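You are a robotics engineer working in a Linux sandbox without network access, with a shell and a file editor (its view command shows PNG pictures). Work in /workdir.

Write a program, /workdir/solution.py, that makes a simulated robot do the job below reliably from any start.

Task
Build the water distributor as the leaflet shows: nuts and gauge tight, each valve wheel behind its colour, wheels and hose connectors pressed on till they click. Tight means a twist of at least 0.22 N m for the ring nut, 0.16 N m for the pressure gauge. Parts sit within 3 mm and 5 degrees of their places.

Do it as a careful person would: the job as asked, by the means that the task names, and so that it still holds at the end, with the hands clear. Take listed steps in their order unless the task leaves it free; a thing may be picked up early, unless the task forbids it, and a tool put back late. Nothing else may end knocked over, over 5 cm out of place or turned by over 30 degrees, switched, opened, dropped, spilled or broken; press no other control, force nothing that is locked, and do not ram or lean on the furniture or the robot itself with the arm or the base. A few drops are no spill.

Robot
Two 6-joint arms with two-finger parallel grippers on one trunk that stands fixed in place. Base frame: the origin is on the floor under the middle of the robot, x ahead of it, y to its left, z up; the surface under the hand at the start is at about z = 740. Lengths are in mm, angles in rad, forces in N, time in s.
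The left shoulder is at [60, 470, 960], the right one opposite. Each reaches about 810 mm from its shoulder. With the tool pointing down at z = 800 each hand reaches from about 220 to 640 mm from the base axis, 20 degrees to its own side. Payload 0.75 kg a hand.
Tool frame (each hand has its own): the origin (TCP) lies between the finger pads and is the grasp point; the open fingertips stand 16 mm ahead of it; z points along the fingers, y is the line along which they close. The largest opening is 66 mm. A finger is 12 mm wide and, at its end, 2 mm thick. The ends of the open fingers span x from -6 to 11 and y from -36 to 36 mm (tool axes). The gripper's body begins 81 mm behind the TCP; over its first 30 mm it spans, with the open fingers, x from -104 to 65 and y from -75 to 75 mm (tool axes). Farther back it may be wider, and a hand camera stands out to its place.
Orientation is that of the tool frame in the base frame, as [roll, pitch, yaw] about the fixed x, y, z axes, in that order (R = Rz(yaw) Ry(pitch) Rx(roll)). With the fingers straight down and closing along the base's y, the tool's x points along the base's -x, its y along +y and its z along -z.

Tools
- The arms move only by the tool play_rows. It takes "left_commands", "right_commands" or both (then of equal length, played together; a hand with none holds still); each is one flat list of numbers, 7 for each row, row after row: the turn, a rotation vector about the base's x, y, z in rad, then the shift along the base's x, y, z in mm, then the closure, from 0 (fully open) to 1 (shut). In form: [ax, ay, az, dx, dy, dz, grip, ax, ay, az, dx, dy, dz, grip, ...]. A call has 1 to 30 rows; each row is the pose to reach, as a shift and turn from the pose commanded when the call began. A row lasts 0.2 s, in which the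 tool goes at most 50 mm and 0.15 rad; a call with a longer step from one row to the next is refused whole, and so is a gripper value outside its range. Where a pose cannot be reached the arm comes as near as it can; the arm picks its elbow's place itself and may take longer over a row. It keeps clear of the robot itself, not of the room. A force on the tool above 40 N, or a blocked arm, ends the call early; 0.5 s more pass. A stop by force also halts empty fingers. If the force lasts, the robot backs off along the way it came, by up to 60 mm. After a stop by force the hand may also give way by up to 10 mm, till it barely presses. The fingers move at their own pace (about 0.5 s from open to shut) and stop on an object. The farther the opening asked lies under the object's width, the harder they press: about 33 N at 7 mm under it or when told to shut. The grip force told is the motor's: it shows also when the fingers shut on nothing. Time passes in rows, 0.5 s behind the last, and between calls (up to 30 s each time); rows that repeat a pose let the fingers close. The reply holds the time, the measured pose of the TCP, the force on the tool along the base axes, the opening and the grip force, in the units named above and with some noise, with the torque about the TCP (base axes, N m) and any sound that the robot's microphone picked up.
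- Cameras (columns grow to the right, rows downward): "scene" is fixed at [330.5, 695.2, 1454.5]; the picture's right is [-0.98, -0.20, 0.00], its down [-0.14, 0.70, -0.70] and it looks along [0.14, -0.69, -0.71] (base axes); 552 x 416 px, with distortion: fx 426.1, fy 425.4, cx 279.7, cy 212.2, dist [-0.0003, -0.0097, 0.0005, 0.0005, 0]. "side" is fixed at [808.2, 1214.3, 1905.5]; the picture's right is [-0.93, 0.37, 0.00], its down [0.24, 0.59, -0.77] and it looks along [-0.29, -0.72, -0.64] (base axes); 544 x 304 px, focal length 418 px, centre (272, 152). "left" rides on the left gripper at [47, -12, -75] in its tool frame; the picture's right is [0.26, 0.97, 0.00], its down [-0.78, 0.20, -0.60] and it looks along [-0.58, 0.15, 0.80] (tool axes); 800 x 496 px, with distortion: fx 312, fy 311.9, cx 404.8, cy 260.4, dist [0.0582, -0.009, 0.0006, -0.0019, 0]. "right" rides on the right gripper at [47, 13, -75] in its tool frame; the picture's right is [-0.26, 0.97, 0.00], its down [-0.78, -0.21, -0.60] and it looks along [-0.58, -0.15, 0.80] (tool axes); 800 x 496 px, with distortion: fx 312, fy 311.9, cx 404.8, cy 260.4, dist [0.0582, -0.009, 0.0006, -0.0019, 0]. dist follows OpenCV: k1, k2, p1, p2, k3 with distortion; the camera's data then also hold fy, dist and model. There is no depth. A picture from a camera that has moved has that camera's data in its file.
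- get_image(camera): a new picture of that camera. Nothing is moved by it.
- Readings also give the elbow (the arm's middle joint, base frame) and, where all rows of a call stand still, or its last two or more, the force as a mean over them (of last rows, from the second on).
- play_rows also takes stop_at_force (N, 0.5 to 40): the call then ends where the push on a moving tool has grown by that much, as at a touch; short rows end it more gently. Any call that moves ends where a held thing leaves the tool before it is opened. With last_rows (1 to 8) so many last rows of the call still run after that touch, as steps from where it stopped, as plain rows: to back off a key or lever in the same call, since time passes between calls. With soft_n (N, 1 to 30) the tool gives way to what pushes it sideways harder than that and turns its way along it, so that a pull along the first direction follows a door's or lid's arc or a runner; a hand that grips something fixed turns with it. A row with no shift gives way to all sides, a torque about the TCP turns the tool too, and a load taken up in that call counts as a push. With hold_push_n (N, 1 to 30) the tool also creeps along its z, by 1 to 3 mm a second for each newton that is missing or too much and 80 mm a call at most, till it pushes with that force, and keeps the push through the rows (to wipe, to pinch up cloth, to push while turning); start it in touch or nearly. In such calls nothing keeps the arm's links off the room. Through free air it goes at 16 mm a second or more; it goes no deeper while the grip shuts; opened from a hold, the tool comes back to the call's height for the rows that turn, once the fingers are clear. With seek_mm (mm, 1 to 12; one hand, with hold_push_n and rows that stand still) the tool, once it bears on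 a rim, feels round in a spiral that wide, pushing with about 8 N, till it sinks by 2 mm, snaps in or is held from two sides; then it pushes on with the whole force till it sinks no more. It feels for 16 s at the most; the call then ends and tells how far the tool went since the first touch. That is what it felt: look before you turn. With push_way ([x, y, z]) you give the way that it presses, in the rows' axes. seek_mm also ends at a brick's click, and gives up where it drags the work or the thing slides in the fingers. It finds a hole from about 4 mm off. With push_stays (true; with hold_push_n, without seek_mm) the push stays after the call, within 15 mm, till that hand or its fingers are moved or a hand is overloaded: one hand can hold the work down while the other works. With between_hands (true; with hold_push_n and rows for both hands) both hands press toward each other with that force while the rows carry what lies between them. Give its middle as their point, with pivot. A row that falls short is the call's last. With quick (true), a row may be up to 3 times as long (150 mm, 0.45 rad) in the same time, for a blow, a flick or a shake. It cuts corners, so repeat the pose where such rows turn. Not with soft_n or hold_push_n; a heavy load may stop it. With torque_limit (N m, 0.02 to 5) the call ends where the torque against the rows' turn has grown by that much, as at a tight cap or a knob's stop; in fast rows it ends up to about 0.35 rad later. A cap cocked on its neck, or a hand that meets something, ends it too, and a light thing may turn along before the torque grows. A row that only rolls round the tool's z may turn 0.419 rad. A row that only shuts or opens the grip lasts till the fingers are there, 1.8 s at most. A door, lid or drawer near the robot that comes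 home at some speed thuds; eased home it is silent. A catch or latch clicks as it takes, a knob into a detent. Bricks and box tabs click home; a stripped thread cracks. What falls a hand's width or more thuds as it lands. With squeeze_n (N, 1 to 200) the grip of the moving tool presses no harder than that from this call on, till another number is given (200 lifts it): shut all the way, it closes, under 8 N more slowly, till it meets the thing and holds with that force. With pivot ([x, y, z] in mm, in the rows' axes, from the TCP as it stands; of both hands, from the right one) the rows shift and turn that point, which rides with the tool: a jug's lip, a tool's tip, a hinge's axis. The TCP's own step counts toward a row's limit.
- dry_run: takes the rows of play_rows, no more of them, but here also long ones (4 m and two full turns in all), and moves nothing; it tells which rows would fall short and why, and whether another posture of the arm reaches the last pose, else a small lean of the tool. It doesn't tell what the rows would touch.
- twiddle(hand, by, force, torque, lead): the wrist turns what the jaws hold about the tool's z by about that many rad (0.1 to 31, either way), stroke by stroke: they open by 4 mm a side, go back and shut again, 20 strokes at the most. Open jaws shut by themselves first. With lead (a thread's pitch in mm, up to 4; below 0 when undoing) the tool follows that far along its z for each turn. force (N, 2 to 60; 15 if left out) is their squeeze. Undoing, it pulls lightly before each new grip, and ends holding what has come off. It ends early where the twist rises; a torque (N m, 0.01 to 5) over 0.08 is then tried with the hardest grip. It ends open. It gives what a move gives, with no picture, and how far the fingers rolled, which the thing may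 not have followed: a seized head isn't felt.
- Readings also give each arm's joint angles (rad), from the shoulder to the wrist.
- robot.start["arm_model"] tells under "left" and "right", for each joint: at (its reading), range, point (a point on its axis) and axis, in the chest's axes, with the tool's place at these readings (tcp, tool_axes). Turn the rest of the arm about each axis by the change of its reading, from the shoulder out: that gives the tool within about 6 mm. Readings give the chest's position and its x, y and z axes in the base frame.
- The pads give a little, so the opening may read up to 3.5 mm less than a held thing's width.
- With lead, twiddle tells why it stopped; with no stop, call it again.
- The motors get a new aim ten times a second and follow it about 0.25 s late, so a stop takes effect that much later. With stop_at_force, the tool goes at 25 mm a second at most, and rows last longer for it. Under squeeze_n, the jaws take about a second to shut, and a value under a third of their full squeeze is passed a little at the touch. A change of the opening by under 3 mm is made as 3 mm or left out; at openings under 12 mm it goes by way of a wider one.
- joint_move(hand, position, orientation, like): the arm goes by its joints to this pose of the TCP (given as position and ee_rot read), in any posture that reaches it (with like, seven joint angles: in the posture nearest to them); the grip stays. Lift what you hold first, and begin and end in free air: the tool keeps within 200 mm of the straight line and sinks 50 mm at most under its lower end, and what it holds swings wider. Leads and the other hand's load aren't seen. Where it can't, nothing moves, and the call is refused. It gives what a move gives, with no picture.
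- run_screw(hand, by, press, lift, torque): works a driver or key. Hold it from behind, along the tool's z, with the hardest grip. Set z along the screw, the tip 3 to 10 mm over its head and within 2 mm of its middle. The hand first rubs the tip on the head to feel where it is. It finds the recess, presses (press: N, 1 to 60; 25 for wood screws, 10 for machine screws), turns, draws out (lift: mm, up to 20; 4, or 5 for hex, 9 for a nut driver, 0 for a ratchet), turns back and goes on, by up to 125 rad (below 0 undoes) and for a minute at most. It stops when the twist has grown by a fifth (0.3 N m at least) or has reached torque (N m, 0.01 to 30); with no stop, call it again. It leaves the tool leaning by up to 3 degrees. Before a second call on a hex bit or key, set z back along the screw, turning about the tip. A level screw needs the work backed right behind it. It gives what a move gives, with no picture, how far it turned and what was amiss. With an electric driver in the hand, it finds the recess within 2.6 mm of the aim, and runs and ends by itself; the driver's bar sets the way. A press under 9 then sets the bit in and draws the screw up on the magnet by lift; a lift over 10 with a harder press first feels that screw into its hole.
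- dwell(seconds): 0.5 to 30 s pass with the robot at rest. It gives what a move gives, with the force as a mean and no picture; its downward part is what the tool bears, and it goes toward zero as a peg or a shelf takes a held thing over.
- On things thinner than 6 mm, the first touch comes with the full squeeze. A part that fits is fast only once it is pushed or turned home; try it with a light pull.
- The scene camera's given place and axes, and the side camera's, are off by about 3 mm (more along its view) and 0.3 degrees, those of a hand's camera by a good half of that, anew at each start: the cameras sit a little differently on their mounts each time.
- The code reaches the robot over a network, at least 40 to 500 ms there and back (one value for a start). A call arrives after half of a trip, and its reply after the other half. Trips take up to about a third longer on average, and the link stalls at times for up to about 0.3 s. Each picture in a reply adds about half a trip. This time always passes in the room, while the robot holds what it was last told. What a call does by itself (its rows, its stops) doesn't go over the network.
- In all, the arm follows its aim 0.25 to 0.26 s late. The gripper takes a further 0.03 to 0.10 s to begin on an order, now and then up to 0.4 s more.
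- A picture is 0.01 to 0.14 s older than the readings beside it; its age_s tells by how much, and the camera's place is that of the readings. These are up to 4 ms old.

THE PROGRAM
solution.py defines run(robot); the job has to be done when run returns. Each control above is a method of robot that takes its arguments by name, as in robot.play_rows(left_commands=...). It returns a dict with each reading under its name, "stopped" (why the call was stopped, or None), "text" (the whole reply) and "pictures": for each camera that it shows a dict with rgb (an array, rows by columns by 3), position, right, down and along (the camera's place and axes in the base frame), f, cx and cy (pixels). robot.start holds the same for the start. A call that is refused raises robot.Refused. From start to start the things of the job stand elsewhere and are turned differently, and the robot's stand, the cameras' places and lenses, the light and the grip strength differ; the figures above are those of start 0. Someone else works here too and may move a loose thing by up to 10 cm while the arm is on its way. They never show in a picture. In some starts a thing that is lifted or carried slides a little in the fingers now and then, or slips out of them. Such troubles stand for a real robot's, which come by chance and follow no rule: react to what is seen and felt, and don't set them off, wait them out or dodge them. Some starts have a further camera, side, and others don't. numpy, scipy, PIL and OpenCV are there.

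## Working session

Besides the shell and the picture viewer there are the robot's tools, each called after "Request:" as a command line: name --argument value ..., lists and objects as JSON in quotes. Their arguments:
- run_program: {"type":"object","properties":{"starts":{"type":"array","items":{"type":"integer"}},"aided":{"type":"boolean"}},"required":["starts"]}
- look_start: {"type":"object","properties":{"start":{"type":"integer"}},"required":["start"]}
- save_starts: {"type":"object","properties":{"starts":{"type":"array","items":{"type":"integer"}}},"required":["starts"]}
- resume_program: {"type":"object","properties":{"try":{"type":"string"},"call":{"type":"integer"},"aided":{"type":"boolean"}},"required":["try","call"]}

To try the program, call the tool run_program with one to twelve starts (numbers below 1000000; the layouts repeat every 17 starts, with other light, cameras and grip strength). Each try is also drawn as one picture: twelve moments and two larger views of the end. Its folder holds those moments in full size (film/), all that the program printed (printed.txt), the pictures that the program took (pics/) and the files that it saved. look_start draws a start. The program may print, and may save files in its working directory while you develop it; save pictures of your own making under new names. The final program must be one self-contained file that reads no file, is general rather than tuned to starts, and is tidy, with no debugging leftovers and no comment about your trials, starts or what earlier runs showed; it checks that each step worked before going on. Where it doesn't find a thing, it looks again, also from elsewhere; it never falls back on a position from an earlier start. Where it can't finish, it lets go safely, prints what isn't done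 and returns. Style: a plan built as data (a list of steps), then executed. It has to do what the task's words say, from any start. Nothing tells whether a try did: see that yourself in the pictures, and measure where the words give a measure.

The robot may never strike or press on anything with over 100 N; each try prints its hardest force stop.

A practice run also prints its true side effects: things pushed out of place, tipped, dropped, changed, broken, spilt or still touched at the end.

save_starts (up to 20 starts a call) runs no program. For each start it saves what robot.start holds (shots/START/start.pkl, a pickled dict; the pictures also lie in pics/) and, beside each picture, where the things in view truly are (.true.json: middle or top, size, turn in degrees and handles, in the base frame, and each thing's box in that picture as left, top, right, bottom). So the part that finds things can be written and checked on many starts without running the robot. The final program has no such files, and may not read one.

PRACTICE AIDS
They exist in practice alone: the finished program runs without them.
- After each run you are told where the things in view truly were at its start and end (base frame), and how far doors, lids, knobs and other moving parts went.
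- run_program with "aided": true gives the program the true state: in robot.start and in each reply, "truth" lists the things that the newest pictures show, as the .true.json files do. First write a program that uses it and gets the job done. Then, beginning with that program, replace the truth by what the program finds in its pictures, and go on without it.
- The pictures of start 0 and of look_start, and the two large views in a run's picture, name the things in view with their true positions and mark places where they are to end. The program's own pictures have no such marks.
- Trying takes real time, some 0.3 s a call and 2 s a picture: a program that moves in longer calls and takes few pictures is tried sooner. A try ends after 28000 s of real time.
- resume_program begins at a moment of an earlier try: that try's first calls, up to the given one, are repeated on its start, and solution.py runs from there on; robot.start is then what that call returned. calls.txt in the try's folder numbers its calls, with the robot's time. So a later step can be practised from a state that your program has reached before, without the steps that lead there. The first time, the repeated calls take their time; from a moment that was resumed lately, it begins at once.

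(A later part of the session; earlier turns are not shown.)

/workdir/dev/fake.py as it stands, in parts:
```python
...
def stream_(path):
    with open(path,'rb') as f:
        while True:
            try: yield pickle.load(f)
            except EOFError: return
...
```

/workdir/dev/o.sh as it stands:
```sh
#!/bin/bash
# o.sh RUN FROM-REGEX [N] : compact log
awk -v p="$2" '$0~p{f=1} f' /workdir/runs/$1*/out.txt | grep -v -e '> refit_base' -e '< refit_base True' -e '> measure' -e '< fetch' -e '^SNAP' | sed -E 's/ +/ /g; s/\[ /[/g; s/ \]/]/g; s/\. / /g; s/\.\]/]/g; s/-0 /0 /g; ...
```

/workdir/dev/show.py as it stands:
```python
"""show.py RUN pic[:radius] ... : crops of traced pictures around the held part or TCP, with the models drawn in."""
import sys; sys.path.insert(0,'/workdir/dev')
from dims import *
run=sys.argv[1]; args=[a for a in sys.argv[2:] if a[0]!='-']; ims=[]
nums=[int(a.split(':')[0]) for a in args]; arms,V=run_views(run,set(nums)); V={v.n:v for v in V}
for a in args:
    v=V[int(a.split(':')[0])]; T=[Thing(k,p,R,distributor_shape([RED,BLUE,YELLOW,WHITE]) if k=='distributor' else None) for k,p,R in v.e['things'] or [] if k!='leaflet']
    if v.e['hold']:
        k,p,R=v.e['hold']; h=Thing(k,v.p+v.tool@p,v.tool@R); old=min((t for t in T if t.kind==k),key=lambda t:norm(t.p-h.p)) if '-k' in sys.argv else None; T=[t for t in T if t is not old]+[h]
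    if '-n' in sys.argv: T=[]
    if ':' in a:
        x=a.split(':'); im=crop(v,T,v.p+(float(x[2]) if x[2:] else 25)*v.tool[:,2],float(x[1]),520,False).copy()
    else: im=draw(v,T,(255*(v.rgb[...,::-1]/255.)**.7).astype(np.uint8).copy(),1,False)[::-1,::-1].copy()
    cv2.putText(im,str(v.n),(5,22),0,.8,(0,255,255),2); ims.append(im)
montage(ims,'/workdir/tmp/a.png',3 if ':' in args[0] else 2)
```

```bash
cd /workdir; grep -n '! ' runs/041*/out.txt | cut -c1-170; dev/o.sh 041_start8 'put_on insert 1' 130
```

```text
runs/041_start0/out.txt:1139: ! engage the yellow wheel does not go on
runs/041_start0/out.txt:1140:! put_on the yellow wheel does not go on
runs/041_start1/out.txt:1077:  ! carry the hand did not arrive (stopped in row 1 (left hand): the held thing left the tool; the commanded pose is now the measured one)
runs/041_start1/out.txt:1078: ! fetch the hand did not arrive (stopped in row 1 (left hand): the held thing left the tool; the commanded pose is now the measured one)
runs/041_start1/out.txt:1079:! put_on the hand did not arrive (stopped in row 1 (left hand): the held thing left the tool; the commanded pose is now the measured one)
runs/041_start1/out.txt:1156: ! fetch no gauge is seen
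runs/041_start1/out.txt:1157:! put_on no gauge is seen
runs/041_start4/out.txt:110:  ! pick the hand met something on its way down
runs/041_start4/out.txt:111: ! shift_aside the hand met something on its way down
runs/041_start4/out.txt:112:! put_on the hand met something on its way down
runs/041_start4/out.txt:805:  ! carry the distributor is not where it was
runs/041_start4/out.txt:806: ! fetch the distributor is not where it was
runs/041_start4/out.txt:807:! put_on the distributor is not where it was
runs/041_start4/out.txt:901:  ! carry the distributor is not where it was
runs/041_start4/out.txt:902: ! fetch the distributor is not where it was
runs/041_start4/out.txt:903:! put_on the distributor is not where it was
> put_on insert 1
 > shift_aside nut[463.1 -92.2 740.1] t0 distributor[500.2 -30.9 740] t0
 > pick nut[463.1 -92.2 740.1] t0 <R [463 -92 751] h45 l12 s12 sw0 r-1 c0.2/0.2>
  163 R15 [460.1 -92.5 796] h44.7 l11.7 F [-6 -6 1] T-0.02 w66.0 
  pic 30 right 
 fit nut d [-0.14 -0.08 0] [0 0 0] e0.88
  164 R3 [460.6 -92.6 796.1] h44.9 l11.6 F [-8 -6 2] T-0.02 w49.0 
  167 R10 [463.9 -90.9 754.3] h45.1 l12.4 F [0 0 2] T-0.02 w49.0 
  169 R2 [462.1 -92.2 750.8] h45.1 l11.7 F [-6 -4 2] T-0.04 w49.0 
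  170 R3 [462.9 -92.6 750.7] h44.9 l11.7 F [-6 -6 2] T-0.03 w34.3 
  172 R7 [463.3 -92.3 783.2] h45.1 l11.8 F [0 -1 -4] T0.01 w34.3 
 > carry R [11561]
  176 R14 [532.4 -260.7 787.4] h14.7 l12.8 F [2 0 2] T-0.03 w34.3 
  pic 31 right 
 pinch [2.3 0 8.97] slant 11.5 tilt 1.3 TRUE [536.0, -255.0, 795.0] tilt 1 (off [3.7 5.8 -0.1])
 > set_down R [530 -260 750.5] [3]
  179 R10 [531 -258.1 741.4] h15.1 l12.1 F [0 -1 3] T-0.04 w34.3 
  180 R2 [529.9 -259.2 740.5] h15.3 l11.9 F [7 4 -2] T0.01 w34.3 
  182 R2 [529.9 -258.9 740.4] h15.2 l11.9 F [3 2 1] T-0.04 w34.3 
  183 R3 [529.8 -258.2 740.5] h15.1 l11.9 F [2 2 0] T0 w48.3 
  186 R7 [526.8 -260 793.6] h15.0 l11.3 F [0 0 -3] T-0.09 w48.3 
 < carry <R [530 -260 750] h15 l12 s12 sw0 r2520 c0.6/0.6>
 > shift_aside connector[453.8 -137.8 757.9] t94 distributor[500.2 -30.9 740] t0
 > pick connector[453.8 -137.8 757.9] t94 <R [442 -153 756] h51 l0 s-94 sw0 r-1 c0.2/0.2>
  189 R3 [528.6 -259.1 795.9] h15.3 l11.9 F [3 0 -3] T-0.03 w66.0 
  192 R12 [439.8 -154.3 805.7] h51.4 l-0.3 F [-6 -5 1] T0 w66.0 
  pic 32 right 
 fit connector d [-0.29 -0.26 -0.11] [0.03 -0.02 -0.53] e0.93
  194 R3 [440.5 -154.6 805.6] h51.5 l-0.3 F [-5 -4 0] T-0.01 w44.9 
  197 R10 [444.3 -151.1 758.4] h50.8 l0.3 F [0 0 2] T0.05 w44.9 
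  198 R2 [442.9 -153 756.2] h50.8 l0.1 F [6 5 -3] T0.05 w44.9 
  200 R3 [443.1 -153.4 756.2] h50.8 l0.1 F [5 3 -1] T0 w30.9 
  202 R7 [452.9 -140.6 799.8] h50.8 l-0.3 F [0 -1 -4] T0.03 w30.9 
 > carry R [11637]
  205 R13 [411 -130.5 804] h-0.2 l0.3 F [5 6 -3] T0.03 w30.9 
  pic 33 right 
 pinch [3.59 0 8.93] slant -94.4 tilt 94.8 TRUE [390.0, -127.0, 802.0] tilt 95 (off [2 3.4 -0.1])
 > set_down R [390 -132 756.1] [3]
  209 R10 [407.1 -131.3 757.5] h0.5 l-0.1 F [0 0 3] T-0.05 w30.9 
  210 R2 [407.2 -133.1 757.6] h0.6 l-0.2 F [-3 -4 -1] T0.01 w30.9 
  211 R2 [408.4 -131.7 757.8] h-0.0 l0.1 F [-3 -4 -1] T0.09 w30.9 
  212 R2 [408.4 -131.9 757.8] h-0.1 l0.0 F [-1 0 -1] T0.11 w30.9 
  214 R3 [408 -132.1 757.8] h-0.2 l-0.1 F [-1 0 -0] T0 w44.9 
  216 R7 [389.6 -133 799.6] h-0.6 l-0.3 F [-1 0 -4] T0.01 w44.9 
 < carry <R [390 -132 756] h0 l0 s-94 sw0 r1080 c0.7/3.7>
 > drag [500.2 -30.9 740] [3]
  220 R16 [269.2 -418.1 951.3] h0.1 l0.3 F [3 3 0] T-0.11 w44.9 
  225 L23 [555.3 29.7 833] h104.9 l-40.0 F [-7 5 1] T-0.06 w66.0 
  pic 34 left 
 fit distributor d [-0.23 -0.67 -0.01] [0 0 0.05] e0.86
  227 L3 [555.5 28.8 833.8] h104.8 l-40.1 F [-8 5 1] T-0.07 w28.9 
  230 L10 [557 29.1 785] h105.4 l-40.1 F [-1 1 2] T-0.01 w28.9 
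  231 L2 [556.5 28.7 785.2] h105.0 l-40.3 F [-4 2 3] T0.04 w28.9 
  233 L2 [556.5 28.7 785.2] h105.0 l-40.3 F [-4 3 3] T0.07 w28.9 
  234 L2 [556.2 28.9 784.1] h104.9 l-40.2 F [-4 2 3] T0.11 w28.9 
  235 L3 [556.5 28.7 784.4] h105.0 l-40.3 F [1 -1 1] T0.01 w15.3 
  238 R3 [268.5 -418.4 951.3] h0.1 l0.1 F [-2 -2 -1] T0.05 w66.0 
  243 R22 [543.1 -168.1 834.1] h-105.2 l-12.0 F [-9 -5 0] T0.04 w66.0 
  pic 35 right 
 fit distributor d [0.38 0.8 -0.01] [0 0 -0.24] e0.81
  245 R3 [543.5 -167.9 834.1] h-105.3 l-12.1 F [-5 -3 1] T0.09 w28.9 
  248 R10 [541.8 -167.2 781.1] h-105.3 l-12.0 F [-2 -2 2] T0.01 w28.9 
  249 R3 [541.7 -168.1 780.6] h-105.2 l-11.9 F [-1 -1 3] T-0.04 w15.3 
  250 L2 [555.5 28.9 784.4] h105.6 l-40.9 F [19 -14 -9] T0.07 w15.3 
  252 R2 [539.5 -167.3 780.9] h-105.1 l-12.1 F [12 7 -6] T-0.03 w15.3 
  253 L2 [549.5 30.9 784.6] h105.6 l-40.9 F [18 -13 -9] T0.01 w15.3 
  254 R2 [533.5 -165.5 781] h-105.4 l-12.1 F [15 8 -6] T0.17 w15.3 
  255 L2 [545.1 32.1 784.8] h106.0 l-40.8 F [15 -9 -8] T0.25 w15.3 
  256 R2 [527.4 -164.6 780.9] h-105.6 l-12.3 F [16 9 -5] T0.13 w15.3 
  258 L2 [538.3 33.3 784.5] h105.5 l-40.7 F [17 -10 -7] T0 w15.3 
  259 R2 [520.9 -164 780.9] h-105.6 l-12.3 F [14 9 -6] T0.07 w15.3 
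  260 L2 [532.2 33.7 784.6] h105.4 l-40.5 F [17 -9 -8] T0.08 w15.3 
  261 R2 [515.3 -163.7 780.9] h-105.2 l-12.2 F [10 6 -5] T-0.02 w15.3 
  262 L2 [525.5 34.5 784.6] h105.3 l-40.3 F [18 -8 -8] T0.08 w15.3 
  263 R2 [509.6 -163.4 780.6] h-105.2 l-12.0 F [12 7 -4] T0.06 w15.3 
  265 L2 [519.2 34.5 784.9] h105.0 l-40.7 F [17 -7 -7] T-0.02 w15.3 
  266 R2 [505.1 -163.8 780.8] h-105.2 l-12.0 F [13 8 -5] T-0.05 w15.3 
  267 L2 [513 34.8 784.8] h105.0 l-40.3 F [14 -5 -6] T0.14 w15.3 
  268 R2 [499.6 -164 780.9] h-105.1 l-11.8 F [12 7 -4] T0.16 w15.3 
  269 L2 [506.5 34.9 784.8] h104.9 l-40.4 F [18 -7 -6] T-0.02 w15.3 
  271 R2 [494 -164 780.9] h-105.3 l-11.9 F [14 8 -4] T0.18 w15.3 
  272 L2 [501.2 34.6 784.8] h104.9 l-40.5 F [18 -6 -6] T-0.06 w15.3 
  273 R2 [488.4 -164.1 780.6] h-105.3 l-12.0 F [15 6 -4] T0.01 w15.3 
  274 L2 [495.3 34.9 784.9] h104.7 l-40.4 F [17 -6 -6] T-0.13 w15.3 
  275 R2 [483.8 -163.7 780.7] h-105.3 l-12.1 F [12 5 -2] T0.13 w15.3 
  276 L2 [491.1 35.4 785] h104.7 l-40.5 F [16 -7 -6] T-0.08 w15.3 
  278 R2 [477.1 -163.1 780.9] h-105.6 l-11.7 F [15 5 -3] T0.04 w15.3 
  279 L2 [485.6 36.1 784.9] h104.8 l-40.5 F [16 -7 -6] T-0.1 w15.3 
  280 R2 [471.7 -162.4 781] h-105.4 l-11.7 F [14 4 -4] T0.04 w15.3 
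  281 L2 [483.9 36.4 785.1] h104.5 l-40.5 F [11 -1 -1] T0.18 w15.3 
  282 R2 [471.5 -162.4 780.9] h-105.5 l-11.8 F [13 3 -2] T0.12 w15.3 
  284 L2 [483.8 36.4 785.1] h104.5 l-40.6 F [11 -4 -0] T0.03 w15.3 
  285 R2 [471.5 -162.3 780.9] h-105.5 l-11.8 F [12 1 2] T0.07 w15.3 
  286 L2 [483.6 36.6 785] h104.4 l-40.3 F [6 1 -0] T-0.03 w15.3 
  287 R2 [471 -162.1 780.6] h-105.4 l-11.7 F [10 -1 0] T0.07 w15.3 
  288 L2 [483.6 36.4 785.2] h104.5 l-40.6 F [8 -2 -1] T0.07 w15.3 
  290 R2 [470.8 -162 780.6] h-105.4 l-11.7 F [8 -4 1] T0.06 w15.3 
  291 L2 [483.6 36.3 785.1] h104.4 l-40.5 F [2 -4 -3] T0.24 w15.3 
  292 R2 [470.7 -162.3 780.7] h-105.5 l-11.7 F [-3 -2 -3] T0.03 w15.3 
  293 L2 [483.6 36.3 785.2] h104.4 l-40.6 F [3 -3 -4] T0.14 w15.3 
  296 L3 [483.6 36.4 785.1] h104.3 l-40.5 F [0 0 1] T0.05 w29.2 
  298 L7 [482.5 36 830.2] h103.9 l-40.4 F [2 -2 -4] T-0.07 w29.2 
  300 L3 [484.2 35.9 833.4] h104.1 l-40.6 F [-3 3 0] T0 w66.0 
  301 R2 [470.7 -162.5 780.6] h-105.4 l-11.6 F [2 2 -5] T0.01 w15.3 
  302 R3 [470.5 -162.7 780.6] h-105.4 l-11.5 F [1 1 -1] T0 w29.2 
  305 R7 [469.2 -163.9 824.3] h-105.1 l-11.2 F [-1 -1 -4] T0.03 w29.2 
  306 R3 [470.3 -163.2 827.6] h-105.4 l-11.4 F [-3 -1 -2] T-0.01 w66.0 
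  pic 36 left 
  pic 37 right 
 > fetch insert [152]
 > pick insert[315.9 198.8 740] t0 <L [316 199 769] h0 l-28 s-28 sw0 r-1 c0.5/0.5>
  313 R23 [269.5 -419.2 952.2] h0.1 l-0.2 F [4 3 1] T-0.1 w66.0 
  318 L22 [316.4 199.8 821.2] h-0.5 l-28.1 F [0 1 2] T0.03 w66.0 
  pic 38 left 
 fit insert d [5.03 2.6 -0] [0 0 0] e0.59
  320 L3 [315.9 200.3 821.1] h-0.5 l-28.3 F [-1 0 2] T0.03 w26.9 
  323 L10 [321.7 201.3 768.4] h0.4 l-28.0 F [0 1 2] T0.06 w26.9 
  324 L3 [321.3 200.8 768.5] h0.3 l-28.1 F [0 0 3] T0.06 w12.6 
  327 L7 [320.3 201.4 783.2] h0.2 l-28.2 F [-1 0 -4] T0 w12.6 
 > carry L [152]
  333 L30 [507.3 60.3 826] h-173.9 l-15.4 F [-7 7 -0] T0.12 w12.6 
  336 L11 seat[1.9 -0.7 44.8] h149.9 l-28.1 F [-6 6 1] T0.09 w12.6 
  pic 39 left 
 pinch [5.84 0 6.29] slant -47.6 tilt 19.5 TRUE [545.0, 36.0, 845.0] tilt 0 (off [6.5 2.9 -3.6])
  344 L30 [537.9 16.3 825.6] h-23.6 l19.9 F [8 -5 -3] T-0.13 w12.6 
  349 L22 seat[-0.8 0.5 42.4] h104.9 l-47.2 F [8 -5 -4] T-0.12 w12.6 
  pic 40 left 
 pinch [9.17 0 2.54] slant -41.6 tilt 5.6 TRUE [539.0, 32.0, 841.0] tilt 19 (off [1.8 -1.1 -6.4])
  356 L30 seat[-6.6 0.9 43.8] h-34.8 l28.3 F [-1 1 -3] T0.07 w12.6 
  363 L30 seat[-0.7 -1.2 61.4] h177.1 l-38.1 F [0 -1 -4] T0 w12.6 
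```

```bash
cd /workdir; dev/o.sh 041_start8 ' 363 L30' 60; python dev/show.py 041_start8 38:45:60 39:35 40:35 41:35 42:35 43:35; python - <<'E'
import sys; sys.path.insert(0,'/workdir/dev')
from fake import *
E=list(stream_('runs/041_start8/views.pkl'))
for i in (29,37,38,39):
    print(i,[(t['centre'],t['tilt']) for t in E[i]['truth'] or [] if 'insert' in t['name']])
print([(k,np.round(p,1)) for k,p,R in E[38]['things'] if k=='insert'])
E
```

```text
  363 L30 seat[-0.7 -1.2 61.4] h177.1 l-38.1 F [0 -1 -4] T0 w12.6 
  366 L8 seat[0.1 1.1 42.7] h165.2 l-41.5 F [-6 7 0] T-0.04 w12.6 
  pic 41 left 
 pinch [7.65 0 3.64] slant -53.9 tilt 12.4 TRUE [545.0, 38.0, 836.0] tilt 13 (off [9.1 3.3 -5])
 fit distributor d [0.62 -0.42 -0.01] [0 0 -0.04] e0.91
 < carry <L [538 33 808] h165 l-40 s-40 sw0 r-1 c0.8/0.8>
 > engage L insert 1 165.00
  369 L11 seat[-0.9 0.8 19.6] h164.8 l-53.6 F [1 0 2] T0.05 w12.6 
  371 L7 seat[0.1 -2.1 22.2] h165.1 l-54.1 F [-3 5 1] T-0.03 w12.6 
  374 L7 seat[1.1 -0.6 15.8] h164.6 l-54.3 F [-2 3 4] T0.01 w12.6 
  376 L7 seat[0.7 -0.6 14.8] h165.0 l-54.4 F [0 -1 3] T0.01 w12.6 
  378 L7 seat[0.2 -0.2 12.9] h164.9 l-54.3 F [0 4 4] T-0.04 w12.6 
  379 L3 seat[0.9 0.3 11.2] h164.7 l-54.5 F [0 2 6] T-0.06 w12.6 
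 < engage [539.5 33 779]
 > push L [532.3 34.9 804] [3]
  381 L2 seat[1.9 0.7 10.1] h165.1 l-54.3 F [0 3 5] T-0.05 w12.6 
  382 L2 seat[1.7 1 8.3] h165.1 l-54.0 F [-3 4 12] T0.15 w12.6 
  383 L2 seat[2.5 0.3 7.9] h165.0 l-54.3 F [-2 4 17] T0.04 w12.6 
  384 L2 seat[2.2 0.8 5.7] h164.9 l-54.2 F [0 2 20] T0.03 w12.6 
  386 L2 seat[3 0.1 3.7] h164.9 l-54.1 F [-2 5 23] T0 w12.6 
  387 L2 seat[3.3 -0.2 3.5] h165.3 l-54.3 F [-2 0 28] T0.07 w12.6 
  388 L2 seat[3.2 0 3.4] h165.0 l-54.3 F [0 1 29] T0.1 w12.6 
  389 L2 seat[3.3 -0.2 3.2] h165.0 l-54.2 F [-1 2 34] T0.06 w12.6 
 < push 3.14
  390 L4 seat[2.5 -0.7 3.3] h164.8 l-54.0 F [1 -2 -3] T0.04 w12.6 
  392 L3 seat[3 -2 4.3] h164.4 l-54.4 F [3 -5 -3] T0.08 w26.5 
  394 L7 seat[3.5 -0.6 70.2] h165.0 l-54.3 F [5 -5 -4] T-0.02 w26.5 
 > inspect L insert 1 insert[541.9 32.4 782.2] t0
  396 L3 seat[3.5 -0.3 70.1] h164.9 l-54.2 F [6 -5 -4] T-0.02 w65.6 
  pic 42 left 
 fit distributor d [-0.12 -0.1 -0] [0 0 -0.03] e0.86
 < inspect 0.00
 seated 
 > press_top insert 1 insert[538.5 32.5 779] t0
  400 L11 seat[-2.3 1.5 95.6] h149.7 l-31.6 F [0 0 -3] T0.03 w65.6 
  pic 43 left 
 fit distributor d [0.06 0.55 -0.02] [0 0 0.03] e0.92
  402 L3 seat[-0.3 1.9 97.6] h149.7 l-31.8 F [2 -2 -3] T-0.07 w0.0 
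  404 L10 seat[2.1 -1.5 72.3] h149.9 l-32.4 F [0 -1 2] T-0.04 w0.0 
  406 L2 seat[1.1 -1.7 70.8] h149.9 l-32.3 F [2 -2 2] T0.03 w0.0 
  408 L7 seat[1.2 -2.2 53.8] h149.7 l-32.4 F [2 -1 2] T-0.04 w0.0 
 > push L [533.4 36.1 836.1] [3]
  409 L2 seat[-1.6 1.4 41.5] h150.1 l-30.9 F [1 -1 3] T-0.03 w0.0 
 < push -9.31
  410 L2 seat[-3 1.3 40.6] h150.2 l-30.4 F [-5 3 -1] T0.02 w0.0 
  412 L7 seat[-2.1 0.5 86.2] h150.2 l-30.8 F [-1 0 -4] T0.01 w0.0 
 < press_top (L -9.31)
 > inspect L insert 1 insert[538.5 33.1 779] t0
  414 L3 seat[-1.6 0.2 89] h150.3 l-31.0 F [4 -4 -2] T0.01 w65.6 
  pic 44 left 
 fit distributor d [-0.15 -0.11 -0.02] [0 0 0.02] e0.93
 < inspect 0.00
 seated 
> put_on insert 2
 > fetch insert [144]
 > pick insert[312.4 55.4 740] t0 <R [312 55 769] h30 l28 s28 sw0 r-1 c0.5/0.5>
  422 L30 [364.8 364.2 964.2] h-47.5 l5.4 F [5 -2 0] T-0.14 w65.6 
  425 L12 [268.4 420.3 951.3] h-0.2 l0.1 F [3 -1 0] T-0.09 w65.6 
  430 R22 [310.5 55.3 810.5] h29.8 l28.0 F [-1 -6 2] T-0.08 w66.0 
  pic 45 right 
29 [([664.0, 287.0, 761.0], 0), ([312.0, 59.0, 761.0], 0), ([329.0, 308.0, 761.0], 0), ([314.0, 202.0, 761.0], 0)]
37 [([664.0, 287.0, 761.0], 0), ([312.0, 59.0, 761.0], 0), ([329.0, 308.0, 761.0], 0), ([314.0, 202.0, 761.0], 0)]
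38 [([664.0, 287.0, 761.0], 0), ([312.0, 59.0, 761.0], 0), ([329.0, 308.0, 761.0], 0), ([314.0, 202.0, 761.0], 0)]
39 [([664.0, 287.0, 761.0], 0), ([312.0, 59.0, 761.0], 0), ([329.0, 308.0, 761.0], 0), ([545.0, 36.0, 845.0], 0)]
[('insert', array([315.9, 198.8, 740. ])), ('insert', array([312.4,  55.4, 740. ])), ('insert', array([666.9, 280. , 740.1])), ('insert', array([331.8, 304.6, 740. ]))]
```

View /workdir/tmp/a.png

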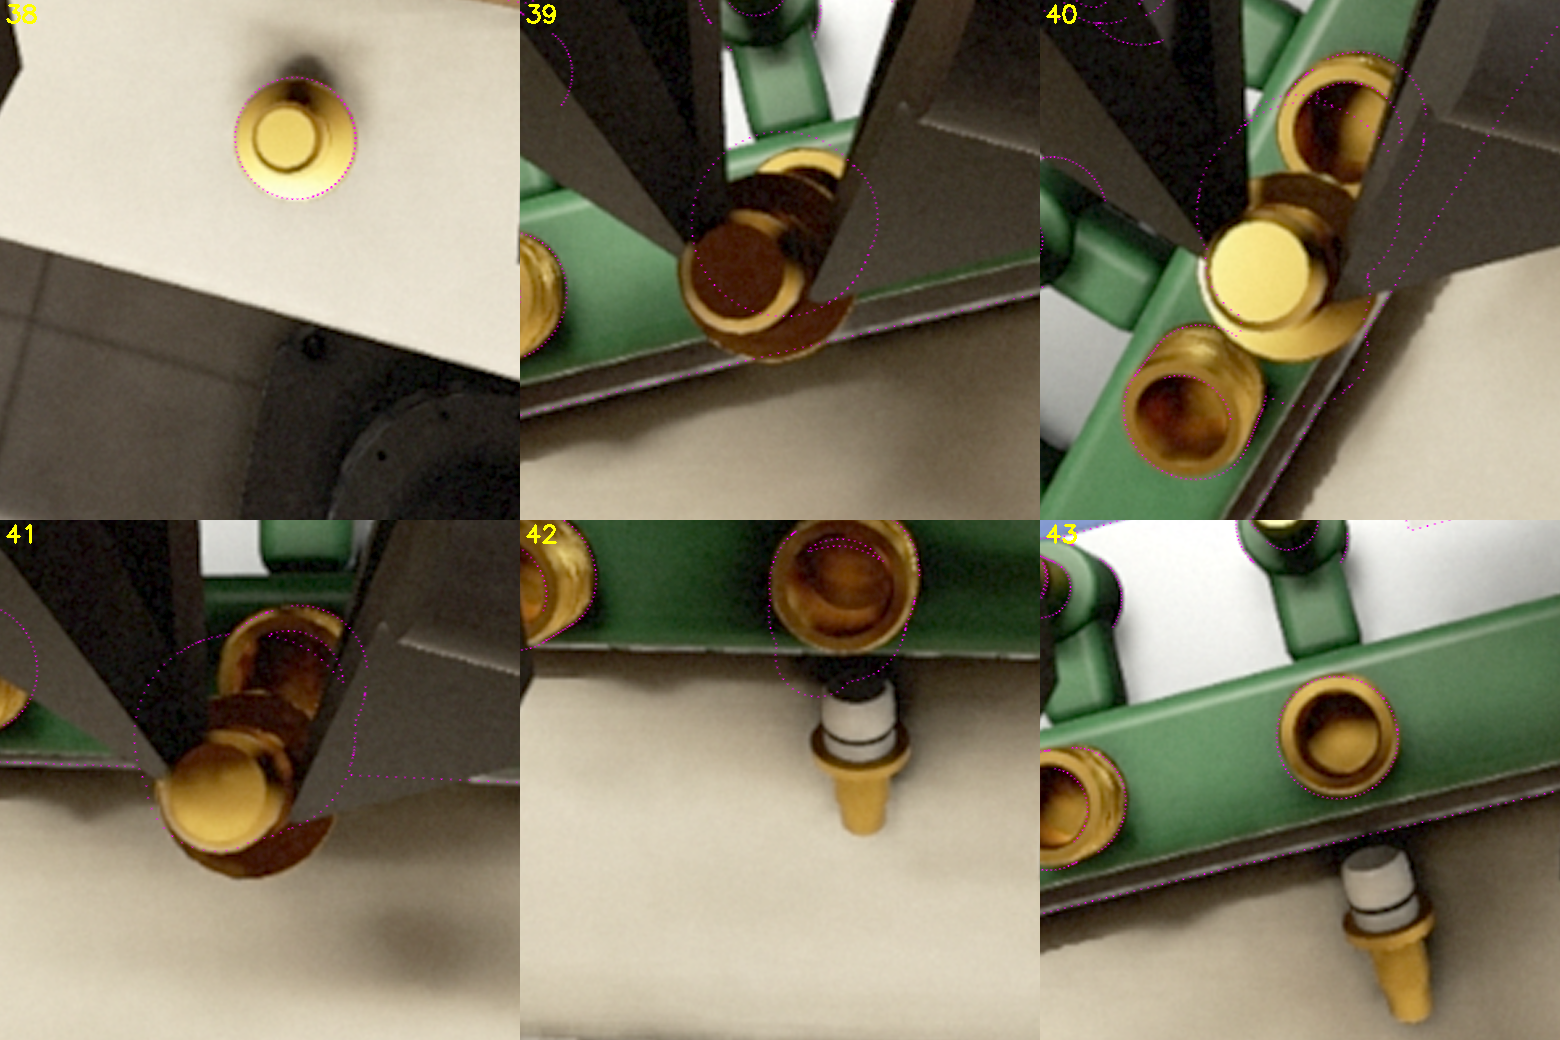

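```bash
cd /workdir; sed -n '86,114p' runs/041_start4/out.txt | cut -c1-200; echo ......; sed -n '785,822p' runs/041_start4/out.txt | cut -c1-200; echo .....;  sed -n '888,925p' runs/041_start4/out.txt | cut -c1-200
```

```text
   . 173 L7 [491.5  51.7 783.2] h119.8 l-19.8 F [ 2. -1. -3.] T [ 0.08  0.04 -0.06] w35.0 
  > carry L [10073]
   . 178 L20 [568.6 427.1 783.9] h104.7 l-20.1 F [-0. -0.  1.] T [-0.01 -0.07  0.05] w35.0 
   > measure L
    . pic 31 left 
     pinch [2.35 0.   9.98] slant -20.3 tilt 0.2 TRUE [569.0, 421.0, 791.0] tilt 0 (off [ 0.4 -6.2 -0.2])
   > set_down L [570.  428.  750.5] [3]
    . 181 L10 [571.  428.5 740.8] h105.2 l-19.9 F [1. 0. 2.] T [-0.06  0.07 -0.01] w35.0 
    . 182 L2 [571.1 428.6 740.9] h105.2 l-19.9 F [ 1. -1. -2.] T [ 0.02 -0.02  0.01] w35.0 
    . 184 L3 [571.1 428.6 740.9] h105.2 l-19.9 F [ 1.  0. -1.] T [-0.03 -0.01  0.01] w49.0 
    . 186 L7 [569.6 428.2 796.4] h105.0 l-19.9 F [-0.  0. -3.] T [ 0.   -0.09  0.02] w49.0 
  < carry <L [570. 428. 750.] h105 l-20 s-20 sw0 r3240 c0.6/0.6>
 > shift_aside connector[480.2 -56.5 740.1] t0 distributor[514.5 101.1 740. ] t0
  > pick connector[480.2 -56.5 740.1] t0 <R [480. -56. 759.] h45 l20 s20 sw0 r-1 c0.3/0.3>
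   . 193 L22 [268.3 418.9 950.6] h0.2 l-0.1 F [ 3. -1.  0.] T [-0.05 -0.03  0.1 ] w49.0 
   . 198 R19 [480.2 -55.8 805. ] h44.8 l20.2 F [-6. -6.  2.] T [-0.04  0.11 -0.08] w66.0 
   . pic 32 right 
     fit connector d [-0.51  0.22  0.02] [-0.  0. -0.] e0.89
   . 200 R3 [480.9 -55.5 805.1] h44.8 l20.3 F [-5. -5.  1.] T [-0.04  0.06 -0.05] w45.0 
   . 202 R10 [482.3 -55.3 763. ] h45.0 l20.1 F [2. 2. 2.] T [-0.09  0.09 -0.05] w45.0 
   . 204 R2 [479.6 -58.2 757.1] h45.1 l20.1 F [ 5.  5. -1.] T [-0.05  0.09 -0.03] w45.0 
   . 205 R2 [476.2 -59.6 756.1] h45.4 l19.0 F [-4. -3. -1.] T [ 0.06 -0.02 -0.03] w45.0 
   . 206 R2 [480.5 -54.7 761.7] h45.4 l20.1 F [-3. -3. -1.] T [-0.06 -0.04  0.  ] w45.0 
   . 207 R2 [481.8 -53.3 762.5] h45.3 l20.7 F [ 2.  3. -1.] T [-0.03  0.04  0.03] w45.0 
  ! pick the hand met something on its way down
 ! shift_aside the hand met something on its way down
! put_on the hand met something on its way down
> recover
 . 208 R2 [482.3 -52.7 762.7] h45.3 l20.9 F [ 3.  3. -1.] T [-0.03  0.04  0.01] w45.0 
......
> put_on ring nut 3
SNAP ring nut 3 1099.2 cpu 46
 > fetch nut [68]
  > pick nut[ 398.4 -124.   740.1] t0 <L [ 398. -124.  751.] h300 l40 s40 sw0 r-1 c2.1/2.1>
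   . 1104 L16 [ 401.1 -128.5  796.9] h-60.0 l41.2 F [-2.  2.  3.] T [0.04 0.09 0.04] w66.0 
   . pic 88 left 
     fit nut d [-0.87  1.11 -0.  ] [-0.  0.  0.] e0.78
   . 1106 L3 [ 401.7 -127.   796.2] h-59.9 l40.8 F [-3.  5.  2.] T [-0.07 -0.04 -0.02] w49.0 
   . 1109 L10 [ 399.5 -122.8  752.6] h-59.8 l40.3 F [-0.  2.  2.] T [0.09 0.06 0.03] w49.0 
   . 1110 L2 [ 397.5 -122.7  751.8] h-60.1 l39.9 F [-3.  4.  2.] T [-0.04 -0.11 -0.02] w49.0 
   . 1111 L3 [ 397.8 -122.6  751.9] h-60.3 l39.7 F [-5.  8.  4.] T [-0.06 -0.02 -0.01] w34.5 
   . 1113 L7 [ 397.4 -123.   783. ] h-60.2 l39.6 F [ 2. -5. -4.] T [-0.1  -0.03  0.02] w34.5 
  > carry L [68]
   . 1118 L20 seat[ 3.2 -1.3 51.5] h10.1 l40.3 F [-1.  1.  1.] T [-0.07  0.02 -0.04] w34.5 
   > measure L
    . pic 89 left 
     pinch [ 3.38 -0.   10.07] slant 40.5 tilt 0.5 TRUE [542.0, 28.0, 843.0] tilt 0 (off [-2.6 -5.2  0. ])
   > refit_base (View)
      fit distributor d [ 2.06 -1.42  0.  ] [ 0.   -0.   -0.41] e0.43
   < refit_base False
  ! carry the distributor is not where it was
 ! fetch the distributor is not where it was
! put_on the distributor is not where it was
> recover
 > carry L [11897]
  . 1124 L12 [377.4  61.5 781.2] h0.1 l39.8 F [2. 0. 2.] T [-0.03  0.04  0.01] w34.5 
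  > measure L
   . pic 90 left 
    pinch [ 3.38 -0.   10.07] slant 39.9 tilt 0.5 TRUE [375.0, 57.0, 788.0] tilt 1 (off [-2.5 -4.4 -0.7])
  > set_down L [378.   60.  750.5] [3]
   . 1127 L10 [378.3  60.7 740.2] h-0.0 l40.2 F [-3.  6.  5.] T [-0.01  0.06 -0.06] w34.5 
   . 1128 L2 [378.3  60.6 740.3] h-0.1 l40.2 F [-2.  3.  3.] T [-0.1  -0.02 -0.02] w34.5 
   . 1130 L3 [378.4  60.  740.3] h-0.0 l40.1 F [ 0. -1.  1.] T [0.07 0.02 0.03] w48.5 
   . 1132 L7 [376.6  61.7 792.5] h0.1 l39.6 F [ 2. -5. -4.] T [-0.08  0.   -0.02] w48.5 
 < carry <L [378.  60. 750.] h0 l40 s40 sw0 r720 c0.9/0.9>
 > survey
  . 1133 L3 [376.6  62.4 792.6] h0.3 l39.7 F [ 1. -3. -4.] T [-0.07 -0.02 -0.05] w65.5 
  . 1137 L13 [230.3 215.4 919. ] h-10.3 l14.9 F [ 2. -5. -1.] T [0.01 0.01 0.04] w65.5 
.....
   . 1257 R10 [ 490.3 -137.7  753.8] h-179.6 l-12.3 F [2. 0. 2.] T [-0.06  0.06  0.04] w49.0 
   . 1259 R2 [ 489.7 -138.5  752.7] h-179.8 l-12.0 F [-2. -3.  1.] T [ 0.05 -0.04  0.03] w49.0 
   . 1260 R3 [ 489.7 -138.5  752.7] h-179.9 l-12.0 F [-1. -2.  2.] T [-0.08  0.02  0.05] w35.0 
   . 1262 R7 [ 489.6 -139.5  784. ] h179.4 l-12.0 F [ 0. -0. -4.] T [ 0.07 -0.06 -0.05] w35.0 
  > carry R [680]
   . 1269 R30 [ 272.4 -629.8  850.8] h32.5 l-10.1 F [ 4. -2. -1.] T [ 0.04 -0.01  0.03] w35.0 
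   . 1270 R4 seat[ 1.2  0.8 47.4] h30.2 l-12.1 F [1. 0. 2.] T [-0.02 -0.04  0.06] w35.0 
   > measure R
    . pic 116 right 
     pinch [ 1.48 -0.   10.86] slant -12.3 tilt 0.6 TRUE [247.0, -629.0, 840.0] tilt 1 (off [-9.4 -1.9  1.1])
   > refit_base (View)
      fit distributor d [-0.06  0.12  0.  ] [ 0.   -0.   -0.07] e0.10
   < refit_base False
  ! carry the distributor is not where it was
 ! fetch the distributor is not where it was
! put_on the distributor is not where it was
SNAP end 1270.5 cpu 60
> carry R [20186]
 . 1278 R22 [ 197.5 -196.9  787. ] h-0.9 l-11.2 F [ 4. -1.  4.] T [ 0.07 -0.02 -0.02] w35.0 
 > measure R
  . pic 117 right 
   pinch [ 1.24 -0.   11.89] slant -13.3 tilt 2.4 TRUE [192.0, -199.0, 794.0] tilt 2 (off [-5.5 -2.   0.5])
 > set_down R [ 190.  -200.   750.5] [3]
  . 1280 R10 [ 197.6 -196.9  785.9] h-0.8 l-11.3 F [ 4. -2.  3.] T [ 0.16 -0.09 -0.11] w35.0 right hand out of reach, approached as far as the arm can: row 1 (row 1: the arm would meet the robot's bod
  . 1281 R2 [ 197.5 -197.3  786.5] h-0.8 l-11.4 F [ 2. -2.  1.] T [ 0.14 -0.06  0.  ] w35.0 
  . 1283 R3 [ 193.5 -196.1  786.7] h-0.3 l-11.6 F [ 0. -2.  0.] T [ 0.07 -0.07  0.05] w49.0 heard: thud
  . 1285 R7 [ 189.6 -197.1  842.5] h-0.1 l-12.0 F [-0. -1. -3.] T [ 0.09 -0.01  0.01] w49.0 
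< carry <R [ 190. -200.  750.] h0 l-12 s-12 sw0 r3240 c0.3/0.3>
. 1288 R14 [ 266.8 -416.7  952. ] h-0.1 l0.1 F [4. 2. 1.] T [ 0.04 -0.05 -0.1 ] w49.0 
```

```bash
cd /workdir; sed -n '1060,1090p;1150,1157p' runs/041_start1/out.txt | cut -c1-400; echo ......; dev/o.sh 041_start0 'put_on yellow wheel' 75
```

```text
 < inspect 0.00
   seated TRUE [562.0, -110.0, 792.0] tilt 0 (off [ 0.5 -3.7  0.5])
> put_on pressure gauge
SNAP pressure gauge 1598.3 cpu 42
 > fetch gauge [669]
  > pick gauge[399.8 356.5 739.9] t0 <L [400. 357. 761.] h60 l12 s12 sw0 r-1 c0.2/0.2>
   . 1604 R19 [ 269.3 -419.3  950.7] h0.1 l-0.0 F [4. 1. 0.] T [ 0.05 -0.06  0.06] w66.1 
   . 1608 L16 [397.2 357.4 808.4] h60.0 l12.2 F [-3.  2.  2.] T [-0.03  0.05  0.01] w66.1 
   . pic 64 left 
     fit gauge d [ 0.1   0.74 -0.  ] [-0.  0.  0.] e0.95
   . 1610 L3 [398.  357.6 808.9] h60.0 l12.3 F [-6.  3.  1.] T [-0.03 -0.06 -0.09] w55.1 
   . 1613 L10 [402.  357.  761.6] h59.9 l12.0 F [2. 0. 2.] T [0.05 0.05 0.03] w55.1 
   . 1615 L2 [399.1 357.5 761.5] h60.0 l12.1 F [-1.  1.  0.] T [0.   0.07 0.11] w55.1 
   . 1616 L3 [398.8 357.6 761.5] h60.0 l12.1 F [-2.  1.  0.] T [ 0.   -0.07  0.01] w40.3 
   . 1619 L7 [399.3 358.4 783.6] h60.1 l12.2 F [-1.  1. -4.] T [-0.03 -0.08  0.  ] w41.5 
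  > carry L [669]
   . 1620 L13 [404.2 355.3 786.7] h59.6 l12.1 F [ 1. -1. -0.] T [0.   0.07 0.  ] w0.0 stopped in row 1 (left hand): the held thing left the tool; the commanded pose is now the measured one
  ! carry the hand did not arrive (stopped in row 1 (left hand): the held thing left the tool; the commanded pose is now the measured one)
 ! fetch the hand did not arrive (stopped in row 1 (left hand): the held thing left the tool; the commanded pose is now the measured one)
! put_on the hand did not arrive (stopped in row 1 (left hand): the held thing left the tool; the commanded pose is now the measured one)
> recover
 . 1622 L2 [404.6 355.4 808.4] h59.4 l12.2 F [-0.  1. -2.] T [ 0.04  0.08 -0.01] w0.0 
 . 1623 L3 [404.5 355.  808.3] h59.6 l12.1 F [ 2. -0. -3.] T [0.07 0.03 0.03] w13.9 
 . 1626 L7 [406.4 354.3 855.6] h59.9 l12.2 F [-1. -1. -4.] T [ 0.01 -0.02  0.04] w13.9 
 > survey
  . 1628 L3 [406.6 354.2 855.8] h59.8 l12.2 F [-1.  1. -3.] T [-0.04 -0.02  0.02] w66.1 
  . 1632 L16 [216.9 289.6 923.3] h-10.0 l15.0 F [ 4. -3.  1.] T [0.07 0.03 0.01] w66.1 
  . pic 65 left 
  . 1636 L13 [467.4 228.9 942.1] h-29.8 l35.2 F [-4.  3. -0.] T [-0.01  0.11  0.07] w66.1 
  . pic 66 left 
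  . 1639 L9 [447.1 189.  950.4] h-50.3 l35.1 F [-4.  3. -1.] T [-0.01  0.01  0.01] w66.1 
  > refit_base (View View View View)
  < refit_base True
  stock 9 distributor[517.8  21.1 740. ] t0 leaflet[672.8  48.  742.7] t60 rack[370.  132.5 740.4] t0 insert[546.9  91.4 779. ] t0 insert[551.8  25.6 779. ] t0 insert[556.6 -40.2 779. ] t0 insert[ 561.4 -106.1  779. ] t0 nut[546.9  91.4 784. ] t0 nut[551.8  25.6 784. ] t0 nut[556.6 -40.2 784. ] t0 nut[ 561.4 -106.1  784. ] t0 red wheel[584.5 274.1 740. ] t0 yellow wheel[520.6 239.9 739.9] t0 conne
> put_on pressure gauge
SNAP pressure gauge 1766.0 cpu 51
 > fetch gauge [673]
 ! fetch no gauge is seen
! put_on no gauge is seen
......
> put_on yellow wheel
 > fetch yellow wheel [419]
 > pick yellow wheel[526.4 183 740.1] t0 <L [526 183 751] h285 l52 s52 sw0 r-1 c1.2/1.2>
  1405 L17 [528 180.7 791.7] h-75.3 l52.8 F [0 -1 2] T0.06 w65.9 
  pic 65 left 
 fit yellow wheel d [0.25 0.24 0.04] [0 0 0] e0.99
  1407 L3 [528.3 181 791.7] h-75.1 l52.7 F [0 0 2] T-0.11 w47.0 
  1409 L10 [525.5 183.4 750.3] h-74.8 l51.9 F [-5 2 4] T0.03 w47.0 
  1411 L3 [526.5 183.7 750.5] h-74.8 l52.0 F [-6 2 4] T-0.01 w32.9 
  1413 L7 [527.8 183.6 784.7] h-74.6 l51.9 F [5 -1 -4] T0.07 w32.9 
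 > carry L [419]
  1417 L19 seat[-2 -0.7 45] h-60.0 l52.1 F [-9 10 2] T0.02 w32.9 
  pic 66 left 
 pinch [2.22 0 9.28] slant 52.0 tilt 0.1 TRUE [489.0, -125.0, 864.0] tilt 0 (off [1.2 4.4 -0.2])
 fit distributor d [-0.12 3.59 -0] [0 0 0.15] e0.62
 < carry <L [490 -129 821] h300 l52 s52 sw0 r-1 c5.4/5.4>
 > engage L yellow wheel 300.00
  1420 L7 seat[1.3 0 21.1] h-59.9 l52.4 F [0 0 2] T-0.06 w32.9 
  1422 L7 seat[1.2 1.1 17.7] h-59.9 l52.2 F [0 0 1] T0.01 w32.9 
  1424 L7 seat[1.5 -1.5 10.9] h-59.8 l52.9 F [-5 6 4] T-0.03 w32.9 
  1426 L7 seat[-0.2 0.1 10.5] h-59.8 l52.8 F [-6 7 6] T-0.09 w32.9 
  1428 L7 seat[1.8 0.5 10.7] h-59.8 l52.7 F [-8 8 5] T-0.02 w32.9 
  1430 L7 seat[0.2 -1.3 10.5] h-60.0 l52.9 F [-3 3 4] T0.01 w32.9 
  1432 L7 seat[-1.4 0.5 10.5] h-60.0 l52.6 F [-4 4 6] T-0.01 w32.9 
  1434 L7 seat[-0.3 0.1 10.8] h-60.2 l52.9 F [-4 3 4] T-0.01 w32.9 
  1436 L7 seat[0.8 1.4 10.7] h-59.9 l52.8 F [-2 2 3] T-0.06 w32.9 
  1438 L7 seat[-3.1 -1.5 10.4] h-60.0 l52.5 F [-6 6 4] T-0.03 w32.9 
  1440 L7 seat[-1.3 2.9 10.7] h-59.7 l52.7 F [-3 3 5] T-0.03 w32.9 
  1442 L7 seat[-0.4 -1.2 10.5] h-60.1 l52.6 F [-6 6 5] T-0.02 w32.9 
  1444 L8 seat[-0.7 0.2 36.5] h-60.1 l52.3 F [6 -6 -4] T0.02 w32.9 
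  pic 67 left 
 pinch [1.84 0 8.96] slant 50.5 tilt 1.8 TRUE [490.0, -121.0, 856.0] tilt 1 (off [0.9 3.7 -0.2])
 fit distributor d [-0.42 -2.88 0] [0 0 0.07] e0.96
  1446 L7 seat[-2.9 3.5 11.3] h-60.1 l49.9 F [-7 8 3] T-0.05 w32.9 
  1449 L8 seat[0.8 -1.4 19] h-60.0 l50.4 F [-2 2 2] T-0.02 w32.9 
  1451 L7 seat[-0.4 -5.3 11.1] h-60.1 l51.1 F [-7 9 7] T0.01 w32.9 
  1452 L7 seat[0.3 -4 10.9] h-59.8 l51.1 F [-2 1 2] T0.01 w32.9 
  1454 L7 seat[-3.7 -1.2 11] h-60.2 l51.1 F [-1 0 3] T-0.02 w32.9 
  1456 L7 seat[3.7 1.5 10.9] h-59.9 l51.1 F [-8 9 3] T0.04 w32.9 
  1458 L7 seat[-2.8 -0.5 11] h-60.1 l51.0 F [-5 7 4] T0.06 w32.9 
  1460 L7 seat[0.1 1.5 10.9] h-60.0 l50.9 F [-7 7 3] T-0.02 w32.9 
  1462 L7 seat[-0.7 -2.5 10.9] h-60.2 l51.0 F [0 1 4] T-0.04 w32.9 
  1465 L7 seat[2.6 -0.7 11.1] h-60.3 l50.8 F [-5 5 4] T-0.02 w32.9 
  1467 L7 seat[-1.5 1.2 10.9] h-60.1 l51.0 F [2 -2 3] T-0.01 w32.9 
  1469 L7 seat[1.8 3.7 11] h-59.9 l50.9 F [-6 8 3] T-0.06 w32.9 
  1471 L8 seat[-0.1 2.1 35.4] h-60.1 l50.3 F [2 -2 -4] T0.03 w32.9 
  pic 68 left 
 pinch [1.6 0 8.76] slant 50.3 tilt 0.2 TRUE [490.0, -122.0, 854.0] tilt 1 (off [0.5 3.6 -0.9])
 fit distributor d [-0.01 -0.78 0] [0 0 0.03] e0.88
  1473 L7 seat[-0.7 0.3 19] h-59.9 l50.6 F [-2 1 3] T0.06 w32.9 
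  1475 L7 seat[-2.1 -0.1 16.2] h-60.4 l50.5 F [0 -1 2] T-0.05 w32.9 
  1477 L7 seat[-1.8 2.1 11.2] h-60.0 l51.0 F [-7 8 7] T0 w32.9 
  1479 L7 seat[2.1 -4.5 10.9] h-60.2 l50.9 F [-6 8 5] T0.02 w32.8 
  1481 L7 seat[2.9 -3.5 11.1] h-60.1 l51.0 F [0 0 3] T0 w32.8 
  1483 L7 seat[2.5 2.7 11] h-60.1 l51.0 F [-3 2 4] T-0.02 w32.8 
  1485 L7 seat[-1 -2.6 11.2] h-60.0 l50.8 F [-2 2 5] T0.02 w32.8 
  1487 L7 seat[-3.8 0.3 11] h-60.2 l51.2 F [-4 5 5] T-0.02 w32.8 
  1489 L7 seat[0.5 2.2 11.2] h-60.1 l51.1 F [0 -2 3] T-0.02 w32.8 
  1491 L7 seat[1 -1.2 10.6] h-60.3 l50.5 F [-4 6 6] T-0.06 w32.8 
  1493 L7 seat[4.1 -0.7 10.8] h-60.2 l51.0 F [-7 8 6] T-0.04 w32.8 
  1495 L7 seat[1 5.4 11] h-60.0 l50.9 F [-5 7 6] T0.06 w32.8 
  1497 L8 seat[-1.2 0.8 33.2] h-60.1 l50.1 F [0 0 -4] T0.01 w32.8 
  pic 69 left 
 pinch [1.6 0 8.76] slant 50.3 tilt 0.3 TRUE [489.0, -123.0, 852.0] tilt 1 (off [0.7 4.7 -0.4])
 fit distributor d [-0.06 0.25 -0] [0 0 0.06] e0.86
 ! engage the yellow wheel does not go on
! put_on the yellow wheel does not go on
> recover
 > carry L [15735]
  1506 L25 [359.1 307.6 790.6] h-134.9 l48.5 F [1 -1 1] T-0.04 w32.8 
  pic 70 left 
 pinch [1.6 0 8.76] slant 50.0 tilt 1.5 TRUE [355.0, 310.0, 800.0] tilt 3 (off [-3.9 2.6 0.7])
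 > set_down L [358 308 750.5] [3]
  1508 L10 [358 309.2 740.8] h-135.2 l48.1 F [-5 1 4] T-0.03 w32.8 
  1509 L2 [358.3 309 740.8] h-135.1 l48.1 F [-1 0 0] T-0.1 w32.8 
```

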